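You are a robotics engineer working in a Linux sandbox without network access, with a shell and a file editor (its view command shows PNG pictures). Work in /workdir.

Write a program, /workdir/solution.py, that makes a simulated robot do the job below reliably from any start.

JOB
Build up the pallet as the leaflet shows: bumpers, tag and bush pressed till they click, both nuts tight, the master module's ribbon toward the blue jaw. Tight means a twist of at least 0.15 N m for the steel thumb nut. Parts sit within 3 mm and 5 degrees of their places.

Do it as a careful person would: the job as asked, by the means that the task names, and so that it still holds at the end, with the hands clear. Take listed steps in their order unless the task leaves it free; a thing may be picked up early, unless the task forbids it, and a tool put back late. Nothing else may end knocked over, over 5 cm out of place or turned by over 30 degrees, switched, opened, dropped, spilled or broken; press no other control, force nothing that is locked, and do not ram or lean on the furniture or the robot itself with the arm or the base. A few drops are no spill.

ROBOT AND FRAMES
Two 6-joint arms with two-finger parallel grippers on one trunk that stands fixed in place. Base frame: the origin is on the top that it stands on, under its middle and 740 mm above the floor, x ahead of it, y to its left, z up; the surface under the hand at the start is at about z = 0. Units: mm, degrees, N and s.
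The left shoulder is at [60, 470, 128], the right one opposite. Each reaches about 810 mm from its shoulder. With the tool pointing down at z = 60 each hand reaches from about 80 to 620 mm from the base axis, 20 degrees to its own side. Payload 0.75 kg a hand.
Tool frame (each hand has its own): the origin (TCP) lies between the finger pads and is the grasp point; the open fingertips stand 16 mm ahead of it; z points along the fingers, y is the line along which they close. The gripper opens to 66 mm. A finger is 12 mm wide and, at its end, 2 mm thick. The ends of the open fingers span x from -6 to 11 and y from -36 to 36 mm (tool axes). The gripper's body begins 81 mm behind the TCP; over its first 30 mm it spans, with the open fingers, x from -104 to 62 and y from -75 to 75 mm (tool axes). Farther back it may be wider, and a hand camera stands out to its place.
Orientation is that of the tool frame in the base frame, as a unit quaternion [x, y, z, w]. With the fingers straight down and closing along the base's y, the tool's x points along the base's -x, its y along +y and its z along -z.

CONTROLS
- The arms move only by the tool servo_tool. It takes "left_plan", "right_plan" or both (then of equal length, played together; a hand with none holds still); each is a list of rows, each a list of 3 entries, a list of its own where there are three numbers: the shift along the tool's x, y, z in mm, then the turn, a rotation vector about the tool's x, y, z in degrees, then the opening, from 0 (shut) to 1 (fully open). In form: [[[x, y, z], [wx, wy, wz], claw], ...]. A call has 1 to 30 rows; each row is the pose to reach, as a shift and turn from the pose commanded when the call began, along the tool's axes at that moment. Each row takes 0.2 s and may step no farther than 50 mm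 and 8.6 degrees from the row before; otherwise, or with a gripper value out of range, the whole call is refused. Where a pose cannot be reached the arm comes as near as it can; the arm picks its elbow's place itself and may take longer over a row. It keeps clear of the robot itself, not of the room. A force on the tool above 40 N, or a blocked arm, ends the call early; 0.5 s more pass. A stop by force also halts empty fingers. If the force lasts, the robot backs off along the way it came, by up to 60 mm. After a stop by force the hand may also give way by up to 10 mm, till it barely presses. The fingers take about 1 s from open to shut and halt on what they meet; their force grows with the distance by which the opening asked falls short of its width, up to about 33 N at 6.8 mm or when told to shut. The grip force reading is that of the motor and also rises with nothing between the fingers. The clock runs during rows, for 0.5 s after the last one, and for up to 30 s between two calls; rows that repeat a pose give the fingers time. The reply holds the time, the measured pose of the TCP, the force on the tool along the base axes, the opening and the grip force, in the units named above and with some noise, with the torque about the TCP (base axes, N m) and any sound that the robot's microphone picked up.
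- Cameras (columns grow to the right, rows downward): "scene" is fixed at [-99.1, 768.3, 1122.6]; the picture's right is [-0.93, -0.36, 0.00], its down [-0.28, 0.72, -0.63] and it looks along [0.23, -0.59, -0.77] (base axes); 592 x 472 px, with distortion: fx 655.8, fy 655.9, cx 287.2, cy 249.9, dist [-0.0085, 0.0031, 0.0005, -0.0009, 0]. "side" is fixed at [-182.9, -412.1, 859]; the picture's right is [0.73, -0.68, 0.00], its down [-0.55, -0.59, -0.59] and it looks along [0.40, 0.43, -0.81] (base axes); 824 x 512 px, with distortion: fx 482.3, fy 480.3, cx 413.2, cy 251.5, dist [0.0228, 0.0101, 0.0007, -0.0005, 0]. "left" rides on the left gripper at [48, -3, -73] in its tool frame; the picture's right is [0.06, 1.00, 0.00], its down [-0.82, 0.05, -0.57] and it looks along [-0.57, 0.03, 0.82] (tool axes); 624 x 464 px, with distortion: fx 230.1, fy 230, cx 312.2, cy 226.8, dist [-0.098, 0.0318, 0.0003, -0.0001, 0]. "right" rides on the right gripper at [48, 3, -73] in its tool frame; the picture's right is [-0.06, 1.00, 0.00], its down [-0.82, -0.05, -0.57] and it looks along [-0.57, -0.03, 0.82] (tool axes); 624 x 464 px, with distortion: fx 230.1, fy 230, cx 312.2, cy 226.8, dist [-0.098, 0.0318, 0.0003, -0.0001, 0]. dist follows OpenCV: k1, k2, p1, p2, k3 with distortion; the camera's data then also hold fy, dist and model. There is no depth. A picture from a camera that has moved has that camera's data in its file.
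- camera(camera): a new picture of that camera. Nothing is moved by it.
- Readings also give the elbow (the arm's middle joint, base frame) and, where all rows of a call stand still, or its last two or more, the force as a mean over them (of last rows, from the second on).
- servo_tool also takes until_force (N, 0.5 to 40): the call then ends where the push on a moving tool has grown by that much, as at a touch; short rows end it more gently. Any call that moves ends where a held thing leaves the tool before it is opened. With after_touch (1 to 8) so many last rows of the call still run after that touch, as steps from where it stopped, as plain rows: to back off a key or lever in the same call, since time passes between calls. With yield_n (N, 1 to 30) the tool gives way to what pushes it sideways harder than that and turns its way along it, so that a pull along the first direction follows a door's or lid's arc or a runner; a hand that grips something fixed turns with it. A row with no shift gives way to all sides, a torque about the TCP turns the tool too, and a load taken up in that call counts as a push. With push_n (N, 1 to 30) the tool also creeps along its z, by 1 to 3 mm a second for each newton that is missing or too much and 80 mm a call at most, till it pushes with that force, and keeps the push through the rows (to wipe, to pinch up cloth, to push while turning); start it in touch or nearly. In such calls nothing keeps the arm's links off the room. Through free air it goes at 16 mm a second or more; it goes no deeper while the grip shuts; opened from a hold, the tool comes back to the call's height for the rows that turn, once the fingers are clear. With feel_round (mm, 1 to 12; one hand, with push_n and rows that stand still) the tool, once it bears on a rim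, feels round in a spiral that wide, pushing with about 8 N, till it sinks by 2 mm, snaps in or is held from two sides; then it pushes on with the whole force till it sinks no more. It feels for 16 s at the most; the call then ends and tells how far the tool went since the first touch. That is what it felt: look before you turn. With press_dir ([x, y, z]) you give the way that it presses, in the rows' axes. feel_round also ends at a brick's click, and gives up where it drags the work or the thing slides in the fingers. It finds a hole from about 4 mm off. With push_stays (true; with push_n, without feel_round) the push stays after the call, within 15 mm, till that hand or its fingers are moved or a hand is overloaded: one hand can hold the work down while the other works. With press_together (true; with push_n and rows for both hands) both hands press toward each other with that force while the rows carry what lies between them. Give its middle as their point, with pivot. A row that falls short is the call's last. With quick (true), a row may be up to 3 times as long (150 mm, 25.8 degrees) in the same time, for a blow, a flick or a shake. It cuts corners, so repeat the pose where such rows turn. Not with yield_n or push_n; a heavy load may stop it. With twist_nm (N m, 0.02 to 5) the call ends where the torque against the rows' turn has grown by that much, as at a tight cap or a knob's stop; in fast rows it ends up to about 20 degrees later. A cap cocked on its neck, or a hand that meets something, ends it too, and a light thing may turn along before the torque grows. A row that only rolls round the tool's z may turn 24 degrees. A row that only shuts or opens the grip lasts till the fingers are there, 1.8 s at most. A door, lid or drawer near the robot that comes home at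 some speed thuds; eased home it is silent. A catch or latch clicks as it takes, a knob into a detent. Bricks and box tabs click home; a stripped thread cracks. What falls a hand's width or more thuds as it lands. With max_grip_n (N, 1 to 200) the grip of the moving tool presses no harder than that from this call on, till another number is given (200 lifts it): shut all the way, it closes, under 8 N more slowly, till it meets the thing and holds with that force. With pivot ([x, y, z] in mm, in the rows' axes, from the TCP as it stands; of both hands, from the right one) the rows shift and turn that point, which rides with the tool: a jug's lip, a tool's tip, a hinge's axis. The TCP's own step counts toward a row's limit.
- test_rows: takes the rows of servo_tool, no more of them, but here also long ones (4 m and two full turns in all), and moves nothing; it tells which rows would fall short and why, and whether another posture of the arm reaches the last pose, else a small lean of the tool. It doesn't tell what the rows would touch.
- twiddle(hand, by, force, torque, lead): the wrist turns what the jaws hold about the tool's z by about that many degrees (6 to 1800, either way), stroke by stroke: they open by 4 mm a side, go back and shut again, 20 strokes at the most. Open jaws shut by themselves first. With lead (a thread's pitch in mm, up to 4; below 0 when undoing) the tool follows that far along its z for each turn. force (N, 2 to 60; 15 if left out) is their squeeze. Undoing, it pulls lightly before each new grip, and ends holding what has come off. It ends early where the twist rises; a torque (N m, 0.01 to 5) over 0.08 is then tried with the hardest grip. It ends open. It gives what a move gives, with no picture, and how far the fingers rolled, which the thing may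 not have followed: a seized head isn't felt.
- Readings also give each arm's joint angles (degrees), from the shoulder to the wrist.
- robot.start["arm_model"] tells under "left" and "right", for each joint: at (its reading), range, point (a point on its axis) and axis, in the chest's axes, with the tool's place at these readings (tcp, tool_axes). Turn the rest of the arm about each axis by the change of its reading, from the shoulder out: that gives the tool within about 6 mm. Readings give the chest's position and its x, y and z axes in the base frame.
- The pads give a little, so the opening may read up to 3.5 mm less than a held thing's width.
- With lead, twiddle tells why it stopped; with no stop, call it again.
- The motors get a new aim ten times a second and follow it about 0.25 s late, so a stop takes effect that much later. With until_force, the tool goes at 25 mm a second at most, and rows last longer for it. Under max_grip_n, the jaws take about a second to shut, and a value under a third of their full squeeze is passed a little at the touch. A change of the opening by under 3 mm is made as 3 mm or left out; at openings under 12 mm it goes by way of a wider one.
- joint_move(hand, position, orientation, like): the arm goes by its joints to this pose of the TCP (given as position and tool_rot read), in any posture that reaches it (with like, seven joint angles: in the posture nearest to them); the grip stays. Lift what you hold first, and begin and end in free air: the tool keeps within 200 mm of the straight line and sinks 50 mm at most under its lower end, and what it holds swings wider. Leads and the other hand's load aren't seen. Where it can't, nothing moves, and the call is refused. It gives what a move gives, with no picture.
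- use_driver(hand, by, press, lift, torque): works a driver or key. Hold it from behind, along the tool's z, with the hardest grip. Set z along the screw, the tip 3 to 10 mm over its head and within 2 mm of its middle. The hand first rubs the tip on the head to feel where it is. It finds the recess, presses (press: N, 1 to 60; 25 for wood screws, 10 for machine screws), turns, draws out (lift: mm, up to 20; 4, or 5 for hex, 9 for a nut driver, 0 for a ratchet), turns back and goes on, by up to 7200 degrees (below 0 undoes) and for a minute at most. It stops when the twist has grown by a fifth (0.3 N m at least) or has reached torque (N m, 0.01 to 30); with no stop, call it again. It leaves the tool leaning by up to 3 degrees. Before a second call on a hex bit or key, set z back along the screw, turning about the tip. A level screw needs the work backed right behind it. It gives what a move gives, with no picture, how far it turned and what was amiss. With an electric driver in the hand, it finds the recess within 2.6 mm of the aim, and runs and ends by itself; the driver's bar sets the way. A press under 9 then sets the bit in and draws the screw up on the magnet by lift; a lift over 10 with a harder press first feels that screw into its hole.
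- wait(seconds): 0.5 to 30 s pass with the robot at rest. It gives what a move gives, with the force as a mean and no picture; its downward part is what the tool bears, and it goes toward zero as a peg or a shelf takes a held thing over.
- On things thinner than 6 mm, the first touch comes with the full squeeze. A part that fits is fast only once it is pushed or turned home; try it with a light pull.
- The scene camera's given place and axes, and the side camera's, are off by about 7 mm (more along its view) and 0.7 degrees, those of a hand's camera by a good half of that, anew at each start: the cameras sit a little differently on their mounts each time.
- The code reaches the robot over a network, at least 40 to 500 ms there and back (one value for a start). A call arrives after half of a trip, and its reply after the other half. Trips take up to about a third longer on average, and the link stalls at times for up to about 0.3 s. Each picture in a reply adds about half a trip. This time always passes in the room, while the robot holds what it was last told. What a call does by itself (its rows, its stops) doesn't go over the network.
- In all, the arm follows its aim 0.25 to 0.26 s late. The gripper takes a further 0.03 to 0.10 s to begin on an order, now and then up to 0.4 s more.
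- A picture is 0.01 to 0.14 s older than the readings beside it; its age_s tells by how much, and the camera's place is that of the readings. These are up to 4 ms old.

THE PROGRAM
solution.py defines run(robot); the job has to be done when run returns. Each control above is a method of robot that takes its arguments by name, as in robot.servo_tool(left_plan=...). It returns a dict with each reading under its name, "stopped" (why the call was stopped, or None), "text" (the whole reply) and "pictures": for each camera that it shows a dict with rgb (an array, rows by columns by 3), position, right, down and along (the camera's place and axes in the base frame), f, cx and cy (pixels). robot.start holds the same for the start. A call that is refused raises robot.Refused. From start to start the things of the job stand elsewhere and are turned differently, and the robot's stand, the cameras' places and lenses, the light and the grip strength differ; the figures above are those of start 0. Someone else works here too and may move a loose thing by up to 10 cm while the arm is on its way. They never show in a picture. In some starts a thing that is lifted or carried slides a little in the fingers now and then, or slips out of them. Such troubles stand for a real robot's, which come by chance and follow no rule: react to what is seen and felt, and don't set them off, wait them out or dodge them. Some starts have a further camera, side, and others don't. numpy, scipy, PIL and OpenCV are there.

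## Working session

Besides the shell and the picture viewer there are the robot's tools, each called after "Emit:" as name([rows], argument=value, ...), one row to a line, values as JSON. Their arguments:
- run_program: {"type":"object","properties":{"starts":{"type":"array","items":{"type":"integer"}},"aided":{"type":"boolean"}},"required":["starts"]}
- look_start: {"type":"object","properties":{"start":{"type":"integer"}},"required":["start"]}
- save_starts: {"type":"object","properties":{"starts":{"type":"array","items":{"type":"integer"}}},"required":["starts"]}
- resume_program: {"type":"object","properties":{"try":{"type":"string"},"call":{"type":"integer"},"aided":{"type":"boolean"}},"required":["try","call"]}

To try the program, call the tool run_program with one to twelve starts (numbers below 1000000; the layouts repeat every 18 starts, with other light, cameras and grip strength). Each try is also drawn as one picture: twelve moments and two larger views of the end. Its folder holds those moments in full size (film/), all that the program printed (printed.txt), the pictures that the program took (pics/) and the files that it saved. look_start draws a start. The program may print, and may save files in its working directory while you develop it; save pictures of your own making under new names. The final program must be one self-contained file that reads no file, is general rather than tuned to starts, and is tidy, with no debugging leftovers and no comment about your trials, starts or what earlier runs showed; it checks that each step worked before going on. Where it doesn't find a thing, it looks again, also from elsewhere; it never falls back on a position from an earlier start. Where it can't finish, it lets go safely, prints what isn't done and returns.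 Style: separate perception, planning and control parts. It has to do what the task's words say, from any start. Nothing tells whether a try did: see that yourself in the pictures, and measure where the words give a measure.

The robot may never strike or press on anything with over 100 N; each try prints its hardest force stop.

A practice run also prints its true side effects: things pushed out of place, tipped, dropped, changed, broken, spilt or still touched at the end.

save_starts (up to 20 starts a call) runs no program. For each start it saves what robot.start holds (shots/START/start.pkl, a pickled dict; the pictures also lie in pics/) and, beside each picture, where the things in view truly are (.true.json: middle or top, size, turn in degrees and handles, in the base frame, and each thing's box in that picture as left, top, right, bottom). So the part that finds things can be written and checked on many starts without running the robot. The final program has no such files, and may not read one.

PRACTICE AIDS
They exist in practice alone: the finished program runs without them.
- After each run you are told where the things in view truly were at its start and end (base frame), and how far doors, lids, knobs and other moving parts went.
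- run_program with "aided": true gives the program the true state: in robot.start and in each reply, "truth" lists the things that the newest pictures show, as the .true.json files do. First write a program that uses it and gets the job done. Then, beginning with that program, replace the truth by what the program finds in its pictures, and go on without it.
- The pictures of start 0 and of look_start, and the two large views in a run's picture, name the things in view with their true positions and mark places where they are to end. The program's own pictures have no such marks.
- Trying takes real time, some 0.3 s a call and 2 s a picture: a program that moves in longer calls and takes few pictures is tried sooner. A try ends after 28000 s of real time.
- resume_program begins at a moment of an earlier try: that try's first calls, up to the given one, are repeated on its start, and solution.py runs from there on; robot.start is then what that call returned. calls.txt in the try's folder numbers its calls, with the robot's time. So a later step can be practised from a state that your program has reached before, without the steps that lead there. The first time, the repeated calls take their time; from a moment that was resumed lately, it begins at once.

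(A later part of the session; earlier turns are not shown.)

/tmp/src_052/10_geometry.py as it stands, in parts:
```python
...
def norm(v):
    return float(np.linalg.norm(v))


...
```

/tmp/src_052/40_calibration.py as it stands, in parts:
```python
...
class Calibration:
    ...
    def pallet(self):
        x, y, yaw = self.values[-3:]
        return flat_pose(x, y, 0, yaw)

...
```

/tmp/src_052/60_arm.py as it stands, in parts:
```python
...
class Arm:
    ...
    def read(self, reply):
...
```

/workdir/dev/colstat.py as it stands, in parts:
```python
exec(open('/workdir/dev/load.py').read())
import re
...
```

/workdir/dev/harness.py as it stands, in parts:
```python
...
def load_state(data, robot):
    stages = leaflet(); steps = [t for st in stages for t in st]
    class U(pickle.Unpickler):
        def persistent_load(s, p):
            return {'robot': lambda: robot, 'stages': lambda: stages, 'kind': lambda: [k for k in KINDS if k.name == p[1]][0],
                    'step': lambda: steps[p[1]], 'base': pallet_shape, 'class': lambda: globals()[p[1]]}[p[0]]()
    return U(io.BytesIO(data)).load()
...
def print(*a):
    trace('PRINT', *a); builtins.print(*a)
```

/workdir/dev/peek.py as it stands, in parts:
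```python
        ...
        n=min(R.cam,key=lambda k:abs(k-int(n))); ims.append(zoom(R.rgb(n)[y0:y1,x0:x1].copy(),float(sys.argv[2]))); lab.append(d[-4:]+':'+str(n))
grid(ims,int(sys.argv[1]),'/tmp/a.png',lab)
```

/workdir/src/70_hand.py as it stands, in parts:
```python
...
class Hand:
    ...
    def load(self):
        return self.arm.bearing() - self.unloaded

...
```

```bash
cd /workdir; ls runs/056_start9016 runs/056_start9016/pics | head -30; cat runs/056_start9016/printed.txt; tail -40 runs/056_start9016/calls.txt | cut -c1-200; cat src/70_hand.py
```

```text
runs/056_start9016:
calls.txt
film
film.png
pics
printed.txt
solution.py

runs/056_start9016/pics:
000_left.json
000_left.png
000_right.json
000_right.png
000_scene.json
000_scene.png
000_side.json
000_side.png
004_left.json
004_left.png
006_left.json
006_left.png
009_left.json
009_left.png
013_left.json
013_left.png
017_left.json
017_left.png
020_left.json
020_left.png
023_left.json
Trying again: the steel thumb nut isn't where it was seen
Giving up: a steel thumb nut is missing
Not done: steel thumb nut at (58, 0), nest insert at (-11.75, 0), jaw block at (19.25, 0), master module at (-11.75, 0), lens sleeve at (0, 58)
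691 1356.0 s servo_tool
692 1356.5 s camera
693 1362.2 s servo_tool
694 1362.6 s camera
695 1364.9 s servo_tool
696 1365.3 s camera
697 1369.8 s servo_tool
698 1370.2 s camera
699 1378.1 s servo_tool
700 1378.6 s camera
701 1383.5 s servo_tool
702 1383.9 s camera
703 1390.8 s servo_tool
704 1391.2 s camera
705 1396.9 s servo_tool
706 1400.1 s servo_tool
707 1400.5 s camera
708 1404.3 s servo_tool
709 1404.8 s camera
710 1409.8 s servo_tool
711 1410.3 s camera
712 1415.5 s servo_tool
713 1415.9 s camera
714 1420.6 s servo_tool
715 1421.1 s camera
716 1425.7 s servo_tool
717 1426.2 s camera
718 1432.2 s servo_tool
719 1432.7 s camera
720 1437.6 s servo_tool
721 1438.1 s camera
722 1442.9 s servo_tool
723 1443.3 s camera
724 1451.7 s servo_tool
725 1452.1 s camera
726 1457.8 s servo_tool
727 1458.3 s camera
728 1462.1 s servo_tool
729 1462.5 s camera
730 1471.0 s servo_tool


# ======================================================================================
# Control: what a hand does with parts
# ======================================================================================

class Setback(Exception):
    """Something went other than planned; what was under way has to be begun afresh."""


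def raised(T, by):
    return pose((0, 0, by)) @ T


def backed(tool, by):
    return tool @ pose((0, 0, -by))


class Hand:
    """Takes, carries, mounts and finishes parts, guided by its camera and by what it feels."""

    CLEARANCE = 18.0        # between what is carried and what it passes over
    STIFFNESS = 2.0         # of the arm against a push from below, N per mm
    FIRMEST = 38.5          # N as read, for pressing a part home; the robot stops at 40
    SWING = 160.0           # how far the wrist rolls either way in a stroke
    PITCH = 1.0             # of the studs' thread
    ON_STUD = 4.4           # how far short of being lowered in a nut stays on the stud's top
    TIGHT = 0.235           # N m as read, which includes the wrist's friction

    def __init__(self, arm, workplace):
        self.arm, self.workplace = arm, workplace
        self.held = None
        self.unloaded = 0.0     # what the arm reads as its bearing in free air

    # ---- moving

    def checked(self, done, goal=None):
        if self.held and self.arm.width < self.held.kind.width - 5:
            kind, self.held = self.held.kind, None
            self.workplace.upset.add(kind.name)
            raise Setback("the {} slipped out of the fingers".format(kind.name))
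        if not done and self.arm.reply["stopped"]:
            raise Setback("the arm was stopped by a force")
        if not done:
            self.workplace.refused.append((self.arm.side, self.arm.tool if goal is None else goal))
            raise Setback("the {} arm fell short of its goal".format(self.arm.side))

    def go(self, *goals, **options):
        self.checked(self.arm.move(*goals, **options), goals[-1])
        self.unloaded = self.arm.bearing()

    def travel(self, goal, opening=None):
        """Goes up, across and down, clear of all that lies on the way."""
        start, hanging, radius = self.arm.tool, TIP_Z, 55.0
        lean = max(tilt_of(start @ DOWN), tilt_of(goal @ DOWN))
        if self.held:
            size = self.held.kind.radius
            hanging = self.held.pose[2, 3] + 2 + size * np.sin(lean * RAD)
            radius = max(radius, size + 15)
        if lean > 15:
            hanging, radius = max(hanging, 30), 150.0
        way = [start, *(off_mast(T) for T in (start, goal) if norm(T[:2, 3]) < TURNING_ROOM), goal]
        level = hanging + self.CLEARANCE + max(self.workplace.top_along(a[:3, 3], b[:3, 3], radius)
                                               for a, b in zip(way, way[1:]))
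        way = [raised(T, max(level - T[2, 3], 0)) for T in way]
        if start[2, 3] < level - 4:
            self.go(way[0], speed=20, rest=0)
        self.go(*way[1:], speed=36, opening=opening)
        if level > goal[2, 3]:
            self.go(goal, speed=20)

    def load(self):
        return self.arm.bearing() - self.unloaded

    def miss(self, goal):
        """The shift and the turn about the upright from the goal to the held part, or to
        the tool if none is held."""
        here = self.arm.tool @ self.held.pose if self.held else self.arm.tool
        return here[:3, 3] - goal[:3, 3], yaw_of(here @ inverse(goal))

    def lower(self, goal, most, stride=2.5, patience=3, gate=None):
        """Steps down to the goal, steering towards it and pressing with about `most` newtons
        at most; ends at a click, too. It passes the height `gate` only when well in line.
        Returns how far above the goal it ended."""
        sounds, steered, wound = len(self.arm.sounds), np.zeros(3), np.zeros(3)
        leeway = np.abs(np.r_[self.miss(goal)[0][:2], self.miss(goal)[1]]) + 5
        for _ in range(30):
            (x, y, height), spin = self.miss(goal)
            spare = most - self.load()
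            patience -= spare < 1.5
            trace("  low", np.r_[x, y, height, spin], self.load(), self.arm.tool[2, 3] - self.arm.calibration.tool(self.arm.side, self.arm.aim)[2, 3], self.arm.sounds[sounds:])  #dev
            if height < 0.4 or patience < 0 or self.clicked(sounds):
                break
            down = min(stride, height + 0.6, max(spare / self.STIFFNESS, -1))
            if gate is not None and height > gate and np.hypot(x, y) > 1.5:
                down = min(down, max(height - gate - 2, 0))
            steer = np.clip(steered - (x, y, spin), -leeway, leeway) - steered
            if self.load() > 3.5:       # in touch, steering only winds up the arm's springs
                steer = np.clip(wound + steer, -2.5, 2.5) - wound
                wound += steer
            steered += steer
            self.checked(self.arm.nudge((*steer[:2], -down), steer[2]))
        return self.miss(goal)[0][2]

    def settle(self, goal):
        """Brings the tool close to a goal in free air."""
        self.go(goal, speed=5)
        for _ in range(4):
            shift = self.miss(goal)[0]
            trace("  centre", shift)  #dev
            if norm(shift * (1, 1, 0.5)) < 1.0:
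                break
            self.checked(self.arm.nudge(-shift))

    def ease(self):
        """Nearly stops pressing down, without pulling."""
        for _ in range(3):
            if self.load() < 5:
                break
            self.arm.nudge((0, 0, (self.load() - 3) / (1.1 * self.STIFFNESS)))

    def clicked(self, since):
        """Whether a part was heard to snap in, and not to pop out again."""
        heard = " ".join(self.arm.sounds[since:])
        return heard.rfind("snap") > heard.rfind("pop")

    # ---- taking and letting go

    def confirm(self, transfer, just_seen=False):
        part = transfer.part
        if not self.workplace.see_again(self.arm.look(), part, just_seen):
            self.workplace.loose.remove(part)
            self.workplace.refused.append((self.arm.side, transfer.grasp))
            raise Setback("the {} isn't where it was seen".format(part.kind.name))

    def pick(self, transfer):
        part, kind = transfer.part, transfer.kind
        opening = min(kind.width + PICK_GAP, FULL_OPENING)
        self.travel(backed(transfer.grasp, 60), opening)
        self.confirm(transfer)
        self.go(backed(transfer.grasp, min(part.top + TIP_Z + 8 - transfer.grasp[2, 3], 35)))
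        self.confirm(transfer, just_seen=True)
        for _ in range(4):
            self.go(backed(transfer.grasp, 3), speed=10)
            if -2.8 < self.lower(raised(transfer.grasp, 0.6), 6, patience=0) < 1.4:
                break
        self.arm.set_opening(0)
        trace("closed", self.arm.width, twist_between(transfer.grasp, self.arm.tool))  #dev
        self.workplace.loose.remove(part)
        if not -4.5 < self.arm.width - kind.width < 2:
            self.workplace.upset.add(kind.name)
            self.arm.set_opening(opening)
            raise Setback("the fingers didn't close on the {}".format(kind.name))
        meant = inverse(transfer.grasp) @ transfer.source
        if not part.toppled:
            meant = inverse(grasp_on(kind, np.eye(4), transfer.grip, transfer.lean))
        self.held = Held(kind, meant, self.arm.tool, transfer.source)

    def let_go(self):
        kind, self.held = self.held.kind, None
        self.ease()
        self.arm.set_opening(min(kind.width + RELEASE_GAP, FULL_OPENING))
        self.go(raised(self.arm.tool, kind.height + 18), speed=12)

    def holding_at(self, goal, height=0.0):
        """The tool's pose that puts the held part at this height over the goal."""
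        return raised(goal, height) @ inverse(self.held.pose)

    def set_down(self, spot):
        kind = self.held.kind
        self.travel(self.holding_at(spot, 25))
        self.workplace.see_held(self.arm.look(), self.held)
        self.go(self.holding_at(spot, 9), speed=8)
        self.lower(raised(spot, 3), 10, patience=1)
        self.lower(raised(spot, -15), 5, patience=0)
        placed = self.arm.tool @ self.held.pose
        if tilt_of(spot) < 5 and tilt_of(self.held.origin) < 30:
            placed = flat_pose(*placed[:2, 3], min(placed[2, 3], spot[2, 3] + 2), yaw_of(placed))
            self.workplace.loose.append(Part(kind, placed, variances(1, 1, 1, 1, 1, 1), 1.0))
        self.let_go()

    # ---- mounting

    def look_at(self, step):
        """Measures the held part, the pallet and the step's seat in one picture."""
        view, workplace, in_hand = self.arm.look(), self.workplace, []
        if self.held:
            if not workplace.see_held(view, self.held):
                raise Setback("the {} doesn't lie right in the fingers".format(step.kind.name))
            in_hand = [(self.held.kind.shape, view.tool @ self.held.pose)]
        if not workplace.see_pallet(view, in_hand):
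            raise Setback("the pallet isn't where it was seen")
        if step.host:
            workplace.see_host(view, step, in_hand)
        return view

    def insert(self, step, seat_turn):
        """Brings the held part onto its guides and down to its seat."""
        def seat(offset=(0, 0)):
            return (pose(error + (*offset, 0)) @ self.workplace.seat(step)
                    @ flat_pose(0, 0, 0, seat_turn))

        def touch(offset, start=4):
            for _ in range(3):
                self.go(self.holding_at(seat(offset), entry + start + 7), speed=12)
                self.go(self.holding_at(seat(offset), entry + start), speed=5)
                self.look_at(step)
                if norm(self.miss(seat(offset))[0][:2]) < 5:
                    break
            return self.lower(raised(seat(offset), entry - 4), 7, patience=2, gate=4)

        def back_off():
            self.ease()
            self.go(raised(self.arm.tool, entry + 8 - self.miss(seat())[0][2]), speed=8)

        entry, error, stalls = step.entry - step.seat[2, 3], np.zeros(3), []
        self.travel(self.holding_at(seat(), entry + 22))
        self.workplace.calibration.loosen(0, self.arm.side)
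        view = self.look_at(step)
        if step.finish == "screw":
            # The camera is unsure how far off a knurled nut is; a touch on the stud's top tells.
            sight = view.camera[:3, 3] - carry(view.tool @ self.held.pose, (0, 0, step.kind.face))
            error = sight / sight[2] * (touch(5 * view.tool[:2, 1], 7) - self.ON_STUD)
            trace("felt", error)  #dev
            back_off()
        while len(stalls) < 9:
            offset = likeliest_offset(stalls)
            short = touch(offset)
            stalls.append(self.miss(seat())[0][:2])
            if step.finish == "screw":
                if self.start_thread(raised(seat(), entry - 4)):
                    return
            elif short < 2.3 and self.push_home(step, seat(offset)):
                return
            back_off()
        raise Setback("the {} doesn't go in".format(step))

    def push_home(self, step, seat):
        """Pushes a part along its guides; tells whether it went down to its seat."""
        clicks = step.finish == "click"
        before, short = np.inf, self.lower(raised(seat, -6), 18 if clicks else 6, 4.0, 1) - 6
        while 2.2 < short < before - 1.5:       # harder, and on for as long as it sinks
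            before, short = short, self.lower(raised(seat, -6), 18 if clicks else 11, 2.0, 4) - 6
        trace("seated", step.kind.name[-6:], self.miss(seat)[0])  #dev
        return short < 3.0

    def start_thread(self, goal):
        """Gives a nut a first turn if it has sunk onto its stud; tells whether it stayed down."""
        (x, y, short), _ = self.miss(goal)
        trace("seated", "mb nut", self.miss(goal)[0])  #dev
        if short < self.ON_STUD - 0.9 and np.hypot(x, y) < 3.5:
            self.arm.roll(min(self.SWING - self.arm.rolled, 60), pace=10, twist_nm=0.1)
            trace("rolled", self.miss(goal)[0])  #dev
            return self.miss(goal)[0][2] < short + 1.0
        self.ease()
        self.arm.roll(-10)
        return False

    def hover(self, step, turn_by):
        """Goes over a mounted part as if it had just been let go."""
        kind, seat = step.kind, self.workplace.seat(step) @ flat_pose(0, 0, 0, turn_by)
        self.travel(raised(grasp_on(kind, seat, 0), kind.height + 18), FULL_OPENING)

    def press(self, step, turn_by):
        """Presses on the top of a part with both fingertips."""
        def top(height):
            seat = self.workplace.seat(step) @ flat_pose(0, 0, 0, turn_by)
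            return seat @ pose((TIP_X, 0, step.kind.height + TIP_Z + height)) @ DOWN

        self.travel(top(22), step.kind.width - 5)
        self.look_at(step)
        self.go(top(6), speed=5)
        sounds = len(self.arm.sounds)
        self.lower(top(-8), 6, patience=0, gate=9)
        for _ in range(20):
            (x, y, height), _ = self.miss(top(-4))
            spare = self.FIRMEST - norm(self.arm.force)
            if spare < 2 or height < 0 or self.clicked(sounds):
                break
            self.checked(self.arm.nudge((-x / 2, -y / 2, -min(3, spare / self.STIFFNESS))))
            trace("  press", self.miss(top(0))[0], self.load(), self.arm.reply.get("heard"))  #dev
        trace("pushed", self.miss(top(0))[0], self.arm.bearing(), self.arm.reply.get("heard"))  #dev
        above = raised(self.arm.tool, 28)
        self.go(above, speed=12)
        self.go(above, opening=step.kind.width + RELEASE_GAP)

    def screw(self, step):
        """Turns a nut down stroke by stroke till it stops, then slowly with a fresh grip;
        tells whether it took the twist that makes it tight."""
        arm, kind = self.arm, step.kind
        height, twist, stopped = step.entry - step.seat[2, 3] - 1.5, 0.0, False

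        def grip(above=0.0):
            middle = self.workplace.seat(step)[:3, 3]
            middle[2] += max(height, 0) + kind.hold + 0.5 + TIP_Z + above
            return hand_pose(middle, arm.chain.heading(middle) + self.SWING)

        self.travel(grip(25), kind.width + RELEASE_GAP)
        self.look_at(step)
        for _ in range(16):
            self.settle(grip())
            arm.set_opening(0)
            if arm.width < kind.width - 6:
                break
            start = arm.rolled
            if stopped:
                twist = self.twist_slowly()
                stopped = twist > self.TIGHT / 2
            else:
                stopped = not arm.roll(self.SWING - start, pace=12, twist_nm=0.08)
            height -= self.PITCH * (arm.rolled - start) / 360
            trace("stroke", stopped, arm.rolled - start, twist, arm.width, height, self.miss(grip())[0])  #dev
            arm.set_opening(kind.width + RELEASE_GAP)
            if twist > self.TIGHT:
                break
            arm.roll(-self.SWING - arm.rolled)
            self.look_at(step)
        arm.set_opening(kind.width + RELEASE_GAP)
        self.go(raised(arm.tool, 30), speed=12)
        return twist > self.TIGHT

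    def twist_slowly(self):
        """Rolls on in small steps, over the knurls if need be; returns the twist reached."""
        twists, width = [0.0, 0.0], self.arm.width
        for _ in range(11):
            self.arm.roll(3, pace=3)
            twists = sorted(twists + [self.arm.torque[2]])[-2:]
            trace("twist", self.arm.torque[2], self.arm.width)  #dev
            if np.mean(twists) > 1.2 * self.TIGHT or self.arm.width < width - 1.5:
                break
        return float(np.mean(twists))
```

```bash
cd /workdir; python3 - <<'E'
import json,glob
f=sorted(glob.glob('shots/16/pics/*scene.true.json'))
print(f)
t=json.load(open(f[0]))
t=t['things'] if isinstance(t,dict) else t
for x in t:
    if 'leaf' in x['name'] or 'pallet' in x['name'] or 'tray' in x['name'] or 'stand' in x['name']: print(x)
print([x['name'] for x in t])
E
ls runs | grep -c . ; ls runs/*/states.pkl | tail -40; grep -n "TOP\|class TopView" -A22 src/45_views.py | sed -n 1,60p
```

```text
['shots/16/pics/000_scene.true.json']
['switch target', 'spacer pillar', 'spacer pillar', 'nest plate', 'nest insert', 'jaw block', 'master module', 'lens sleeve', 'corner bumper', 'corner bumper', 'corner bumper', 'corner bumper', 'steel thumb nut', 'steel thumb nut', 'data tag', 'sleeve bush']
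271
runs/050_start156/states.pkl
runs/050_start157/states.pkl
runs/050_start158/states.pkl
runs/050_start159/states.pkl
runs/051_start160/states.pkl
runs/051_start161/states.pkl
runs/051_start162/states.pkl
runs/051_start163/states.pkl
runs/051_start164/states.pkl
runs/051_start165/states.pkl
runs/051_start166/states.pkl
runs/051_start167/states.pkl
runs/051_start168/states.pkl
runs/051_start169/states.pkl
runs/051_start170/states.pkl
runs/051_start171/states.pkl
runs/052_start168/states.pkl
runs/052_start172/states.pkl
runs/052_start173/states.pkl
runs/052_start174/states.pkl
runs/052_start175/states.pkl
runs/052_start176/states.pkl
runs/052_start177/states.pkl
runs/052_start178/states.pkl
runs/052_start179/states.pkl
runs/052_start180/states.pkl
runs/052_start181/states.pkl
runs/052_start182/states.pkl
runs/053_start168/states.pkl
runs/053_start169/states.pkl
runs/053_start174/states.pkl
runs/053_start183/states.pkl
runs/053_start184/states.pkl
runs/053_start185/states.pkl
runs/053_start186/states.pkl
runs/053_start187/states.pkl
runs/053_start188/states.pkl
runs/053_start189/states.pkl
runs/053_start190/states.pkl
runs/053_start191/states.pkl
93:class TopView:
94-    """A view redrawn from above, true to scale on a level plane. Columns run along the
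95-    base's x and rows along its y."""
96-
97-    def __init__(self, view, height, pitch, centre=None, radius=300):
98-        eye = view.camera[:3, 3]
99-        if centre is None:
100-            centre, radius = eye[:2], min(radius, 1.25 * (eye[2] - height))
101-        self.pitch, self.corner = pitch, np.asarray(centre[:2]) - radius
102-        knots = np.linspace(0, 2 * radius, 81)
103-        x, y = np.meshgrid(self.corner[0] + knots, self.corner[1] + knots)
104-        pixels, free = view.shows(np.c_[x.ravel(), y.ravel(), np.full(x.size, height)])
105-        table = np.c_[pixels, free].reshape(81, 81, 3).astype(np.float32)
106-        at = np.arange(0, 2 * radius, pitch, dtype=np.float32) * np.float32(40 / radius)
107-        table = cv2.remap(table, *np.meshgrid(at, at), cv2.INTER_LINEAR)
108-        column, row, columns, rows = cv2.boundingRect((table[:, :, 2] > 0.6).astype(np.uint8))
109-        table = table[row:row + max(rows, 1), column:column + max(columns, 1)]
110-        self.corner = self.place(row, column)
111-        self.valid = table[:, :, 2] > 0.6
112-        self.image = view.picture.colours(table[:, :, :2])
113-
114-    def place(self, row, column):
115-        return self.corner + self.pitch * np.hstack([column, row])
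```

View /workdir/runs/056_start9016/pics/000_scene.png

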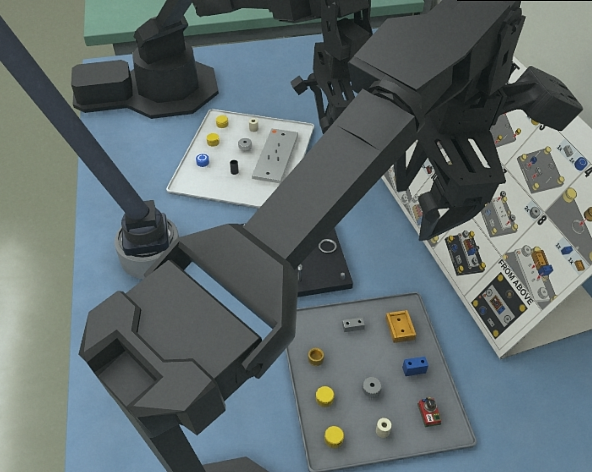

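```bash
cd /workdir; cat > /tmp/bare.py <<'E'
exec(open('/workdir/dev/load.py').read())
import re
runs=sorted(os.path.basename(os.path.dirname(f)) for f in glob.glob('/workdir/runs/05[0-3]*/states.pkl'))
tiles=[]
for d in runs:
    st=pickle.load(open('/workdir/runs/%s/states.pkl'%d,'rb'))
    if not st: continue
    b=load_state(zlib.decompress(st[min(st)]),None); w=b.workplace
    bare=cv2.medianBlur(w.bare.astype(np.uint8),3)
    room=cv2.distanceTransform(np.pad(bare[1:-1,1:-1],1),cv2.DIST_L2,5)*4
    im=np.zeros(room.shape+(3,),np.uint8); im[room>0]=(70,70,70); im[room>6]=(0,120,255); im[room>10]=(0,255,0)
    c=int((w.pallet[0,3]+170-20)/4); im[:,min(c,119)]=(0,0,255)
    im=cv2.resize(im,None,fx=1.5,fy=1.5,interpolation=cv2.INTER_NEAREST); im=np.pad(im,((2,2),(2,2),(0,0)),constant_values=255)
    cv2.putText(im,'%d'%(int(d.split('start')[1])%18),(4,16),0,0.5,(255,255,255),1)
    tiles.append(im)
tiles=tiles[:48]
while len(tiles)%8: tiles.append(np.zeros_like(tiles[0]))
cv2.imwrite('/tmp/a.png',np.vstack([np.hstack(tiles[i:i+8]) for i in range(0,len(tiles),8)]))
E
python3 /tmp/bare.py
```

```text
(no output)
```

View /tmp/a.png

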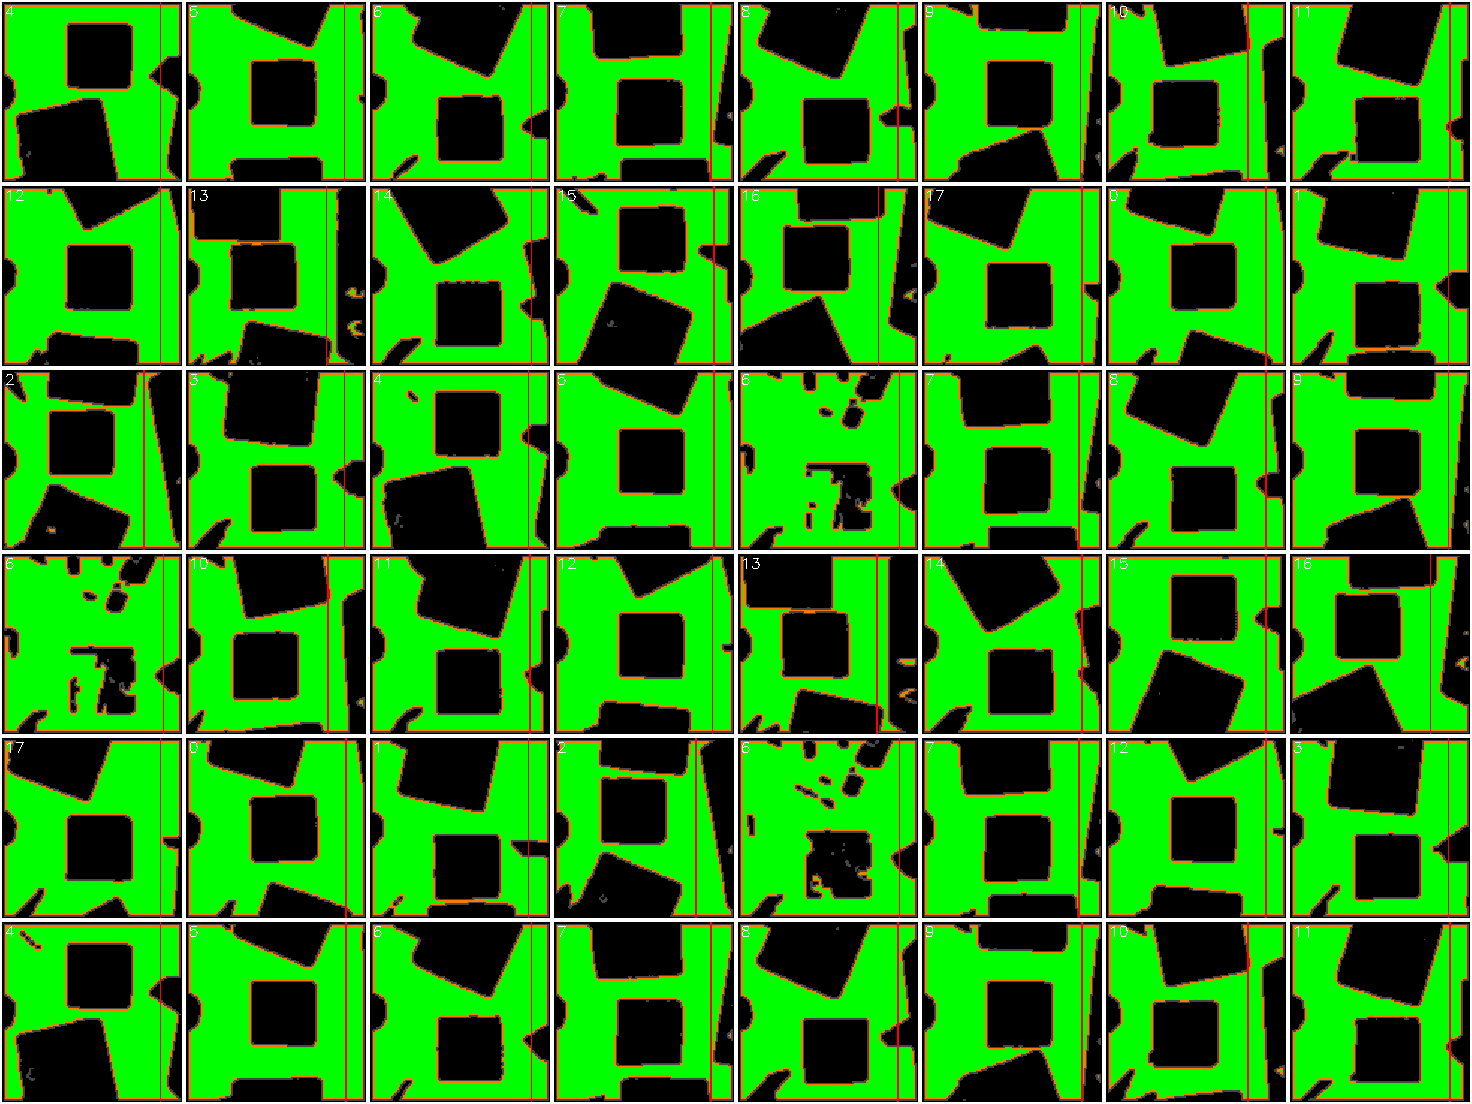

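```bash
cd /workdir; python3 - <<'E'
import cv2,numpy as np
a=cv2.imread('runs/056_start9016/pics/000_scene.png'); b=cv2.imread('runs/056_start9016/pics/000_side.png')
cv2.imwrite('/tmp/a.png',cv2.resize(b,None,fx=1.6,fy=1.6,interpolation=cv2.INTER_CUBIC))
E
cat runs/056_start9016/pics/000_side.json | head -c 900; echo; cat runs/056_start9016/pics/000_scene.json | head -c 900
```

```text
{"position": [-15.5, -65.7, 1038.9], "right": [-0.1426, -0.9898, 0.0], "down": [-0.9646, 0.1389, -0.2242], "along": [0.2219, -0.032, -0.9745], "f": 599.8, "cx": 413.2, "cy": 251.5, "fy": 597.3, "dist": [0.0228, 0.0101, 0.0007, -0.0005, 0], "model": "radial", "age_s": 0.065}
{"position": [100.1, -690.2, 764.6], "right": [0.9799, -0.1997, 0.0], "down": [-0.1499, -0.7357, -0.6605], "along": [0.1319, 0.6472, -0.7508], "f": 618.1, "cx": 287.2, "cy": 249.9, "fy": 618.2, "dist": [-0.0085, 0.0031, 0.0005, -0.0009, 0], "model": "radial", "age_s": 0.07}
```

View /tmp/a.png

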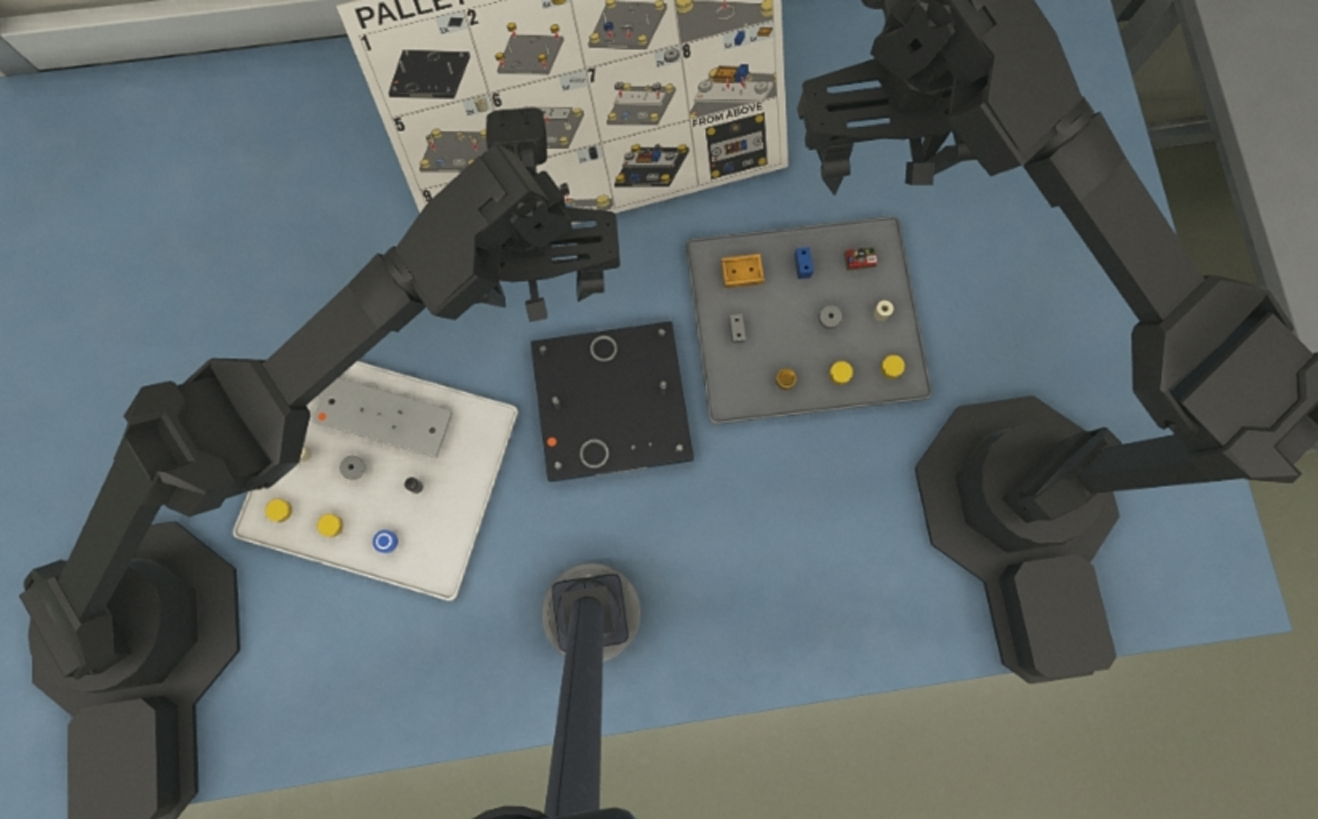

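```bash
cd /workdir; python3 - <<'E'
import json,numpy as np
def ray(f,u,v):
    c=json.load(open('runs/056_start9016/pics/000_%s.json'%f)); d=np.array(c['along'])+np.array(c['right'])*(u-c['cx'])/c['f']+np.array(c['down'])*(v-c['cy'])/c['f']
    return np.array(c['position']),d
def ground(f,u,v):
    p,d=ray(f,u,v); return p-d*p[2]/d[2]
R=ground('side',788/1.6,167/1.6); M=ground('side',620/1.6,213/1.6); print(R,M,ground('scene',502,357))
foot=(M-R)/np.linalg.norm(M-R); back=np.array([foot[1],-foot[0],0])
# right edge lies in the vertical plane through R along 'back'
for f,u,v in (('side',783/1.6,0),('scene',592,222)):
    p,d=ray(f,u,v); t=((R-p)@foot)/(d@foot); X=p+t*d-R; print(f,X@back,X[2],X@back/X[2])
# left edge
L1=ray('side',338/1.6,8/1.6); L2=ray('side',420/1.6,208/1.6)
for W in (400,410,420):
  out=[]
  for p,d in (L1,L2):
    t=((R+W*foot-p)@foot)/(d@foot); X=p+t*d-R; out.append((round(X@back),round(X[2])))
  print(W,out)
E
```

```text
[ 481.24077169 -288.20391368    0.        ] [451.74530313 -84.68814926   0.        ] [ 494.62525148 -292.25831092    0.        ]
side 93.26585839724606 186.21700570370376 0.5008450116830069
scene 57.928775574392105 256.2511924963325 0.22606246242237948
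400 [(56, 383), (-35, 210)]
410 [(104, 323), (4, 133)]
420 [(151, 262), (43, 57)]
```

```bash
cd /workdir; cat runs/0[45]*/trace.txt | grep "=====" | grep -v finish | awk '{c=$NF+0; k=($0 ~ /relay/)?"relay":"direct"; b=int(c/20)*20; h[k" "b]++} END{for(i in h) print i,h[i]}' | sort -k1,1 -k2,2n; grep -H "=====" runs/0[45]*/trace.txt | grep -v finish | awk '$NF+0>55' | cut -c1-170 | tail -70
```

```text
direct 0 1714
direct 20 132
direct 40 11
direct 80 1
direct 100 1
relay 0 115
relay 20 218
relay 40 13
relay 60 13
relay 80 12
relay 100 27
relay 120 10
relay 160 2
relay 200 1
relay 280 2
relay 300 1
runs/041_start74/trace.txt:514 ===== left (relay [358.0 0.0]) [188.3 242.5 6.1] 83.74
runs/044_start208/trace.txt:653 ===== right (relay [358.0 0.0]) [253.0 -238.0 1.1] 85.90
runs/045_start124/trace.txt:502 ===== left (relay [350.0 0.0]) [189.4 234.2 5.7] 72.38
runs/045_start125/trace.txt:577 ===== right (relay [209.7 -319.4]) [146.9 -265.6 4.2] 105.27
runs/045_start128/trace.txt:502 ===== left (relay [358.0 0.0]) [190.1 242.9 5.8] 81.38
runs/046_start130/trace.txt:168 ===== left (relay [137.8 254.3]) [100.0 -98.8 -0.0] 114.93
runs/046_start130/trace.txt:407 ===== left (relay [138.3 254.3]) [176.6 232.9 1.8] 105.35
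runs/046_start130/trace.txt:623 ===== right (relay [281.9 -479.9]) [284.0 -399.6 2.7] 94.23
runs/046_start130/trace.txt:885 ===== right (relay [255.8 -438.5]) [217.9 -76.9 18.3] 112.24
runs/046_start130/trace.txt:1598 ===== left (relay [137.3 205.9]) [200.0 180.3 0.7] 283.16
runs/046_start130/trace.txt:1846 ===== right (relay [335.5 -395.4]) [249.7 -424.4 -1.6] 78.67
runs/046_start131/trace.txt:147 ===== left (relay [202.4 329.6]) [100.7 91.8 0.5] 107.25
runs/046_start131/trace.txt:209 ===== left (relay [202.4 329.6]) [196.0 327.5 2.0] 106.75
runs/046_start131/trace.txt:242 ===== left (relay [200.6 329.6]) [203.5 320.8 2.6] 281.00
runs/046_start132/trace.txt:178 ===== right (relay [227.1 -252.9]) [118.0 -116.1 1.3] 105.93
runs/046_start132/trace.txt:467 ===== right (relay [227.1 -252.9]) [82.1 -101.5 3.0] 106.29
runs/046_start132/trace.txt:950 ===== left (relay [214.9 342.0]) [233.8 352.6 6.3] 105.37
runs/047_start133/trace.txt:572 ===== right (relay [231.8 -313.8]) [282.4 -209.0 4.8] 107.01
runs/047_start133/trace.txt:842 ===== right (relay [220.3 -306.6]) [285.0 -45.3 -5.5] 315.33
runs/047_start135/trace.txt:495 ===== left steel thumb nut at (-58, 0) [429.8 140.7 1.2] 92.89
runs/047_start135/trace.txt:587 ===== right (relay [228.0 -328.7]) [310.8 -161.5 7.9] 103.69
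runs/047_start135/trace.txt:616 ===== right (relay [284.0 -374.5]) [216.5 -307.5 6.3] 104.69
runs/047_start135/trace.txt:623 ===== right (relay [284.0 -374.5]) [215.2 -305.9 8.2] 105.00
runs/047_start138/trace.txt:431 ===== right (relay [235.7 -367.3]) [174.7 -144.7 2.2] 105.60
runs/047_start138/trace.txt:470 ===== right (relay [229.5 -356.4]) [175.0 -144.3 2.7] 105.70
runs/047_start138/trace.txt:511 ===== right (relay [197.3 -278.8]) [175.1 -143.6 2.5] 105.71
runs/047_start138/trace.txt:541 ===== left (relay [231.1 367.7]) [307.5 205.1 4.3] 105.77
runs/047_start138/trace.txt:576 ===== left (relay [237.4 378.6]) [307.2 204.4 5.1] 105.74
runs/047_start138/trace.txt:615 ===== left (relay [243.7 318.6]) [307.4 203.4 3.9] 105.82
runs/048_start136/trace.txt:537 ===== left (relay [269.2 372.6]) [220.6 210.0 6.9] 82.51
runs/048_start136/trace.txt:687 ===== right (relay [241.7 -298.4]) [275.1 -228.8 5.7] 63.53
runs/048_start136/trace.txt:932 ===== right (relay [177.4 -235.8]) [310.6 -116.1 2.0] 102.32
runs/048_start136/trace.txt:963 ===== right (relay [228.3 -296.5]) [194.6 -225.5 1.0] 92.64
runs/048_start138/trace.txt:521 ===== right (relay [261.3 -308.4]) [199.7 -89.7 4.3] 113.78
runs/048_start138/trace.txt:544 ===== right (relay [261.1 -308.4]) [199.3 -89.1 5.5] 120.08
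runs/048_start138/trace.txt:559 ===== right (relay [202.5 -279.5]) [199.7 -90.1 4.5] 127.49
runs/048_start138/trace.txt:580 ===== right (relay [202.5 -279.5]) [200.1 -90.8 4.1] 123.49
runs/048_start138/trace.txt:621 ===== right (relay [199.0 -279.5]) [207.3 -89.2 6.0] 120.32
runs/048_start138/trace.txt:648 ===== right (relay [199.0 -279.5]) [218.4 -86.8 6.1] 125.92
runs/048_start138/trace.txt:657 ===== right (relay [199.0 -279.5]) [219.3 -87.2 5.3] 129.74
runs/048_start138/trace.txt:671 ===== right (relay [199.0 -279.5]) [219.2 -87.3 5.3] 129.45
runs/048_start138/trace.txt:688 ===== right (relay [199.0 -279.5]) [219.1 -87.5 5.6] 126.92
runs/048_start138/trace.txt:787 ===== right (relay [197.2 -279.5]) [269.2 -87.3 3.2] 106.60
runs/048_start139/trace.txt:542 ===== left (relay [250.6 291.0]) [198.2 89.0 3.2] 107.38
runs/048_start140/trace.txt:583 ===== left (relay [335.2 394.3]) [271.5 229.5 2.2] 106.36
runs/048_start142/trace.txt:569 ===== right (relay [350.0 -8.0]) [246.4 -33.2 40.2] 68.87
runs/048_start143/trace.txt:524 ===== right (relay [99.0 -224.7]) [288.6 -96.2 2.9] 106.72
runs/048_start143/trace.txt:555 ===== left (relay [319.4 425.9]) [304.2 278.7 4.7] 106.32
runs/048_start144/trace.txt:573 ===== left (relay [225.2 299.8]) [287.3 313.7 3.9] 104.89
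runs/049_start125/trace.txt:548 ===== left (relay [320.2 426.0]) [341.0 364.7 4.5] 95.29
runs/049_start146/trace.txt:134 ===== left (relay [358.0 0.0]) [106.4 275.2 1.0] 70.15
runs/049_start146/trace.txt:549 ===== left (relay [358.0 0.0]) [188.6 243.3 4.6] 73.02
runs/050_start157/trace.txt:123 ===== left (relay [350.0 0.0]) [185.9 271.8 1.9] 57.42
runs/050_start157/trace.txt:160 ===== right corner bumper at (66, 66) [388.7 -44.7 1.0] 108.21
runs/051_start160/trace.txt:529 ===== left (relay [350.0 8.0]) [189.1 234.4 6.1] 72.68
runs/051_start164/trace.txt:133 ===== left (relay [358.0 0.0]) [106.4 272.0 2.2] 76.09
runs/051_start164/trace.txt:524 ===== left (relay [358.0 0.0]) [189.3 240.3 6.0] 89.79
runs/051_start168/trace.txt:776 ===== right (relay [158.0 -64.0]) [316.1 -115.9 4.6] 59.40
runs/051_start168/trace.txt:804 ===== right (relay [158.0 -64.0]) [315.9 -115.9 4.1] 59.28
runs/051_start168/trace.txt:832 ===== right (relay [158.0 -64.0]) [316.3 -116.0 4.2] 99.33
runs/051_start168/trace.txt:860 ===== right (relay [158.0 -64.0]) [316.1 -116.1 4.6] 99.37
runs/051_start168/trace.txt:888 ===== right (relay [158.0 -64.0]) [316.4 -115.7 4.4] 139.34
runs/051_start168/trace.txt:916 ===== right (relay [158.0 -64.0]) [316.2 -116.3 4.2] 139.51
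runs/051_start168/trace.txt:944 ===== right (relay [158.0 -64.0]) [316.2 -116.1 4.1] 179.45
runs/051_start168/trace.txt:972 ===== right (relay [158.0 -64.0]) [316.2 -116.5 4.5] 179.41
runs/051_start168/trace.txt:1000 ===== right (relay [158.0 -64.0]) [316.1 -116.5 4.2] 219.40
runs/052_start178/trace.txt:537 ===== left (relay [350.0 0.0]) [188.5 235.5 5.9] 60.71
runs/052_start178/trace.txt:547 ===== left (relay [350.0 0.0]) [186.5 239.5 2.6] 60.58
runs/052_start182/trace.txt:522 ===== left (relay [358.0 0.0]) [189.0 242.5 6.2] 85.46
runs/053_start190/trace.txt:544 ===== right (relay [358.0 0.0]) [253.1 -239.2 0.6] 86.55
```

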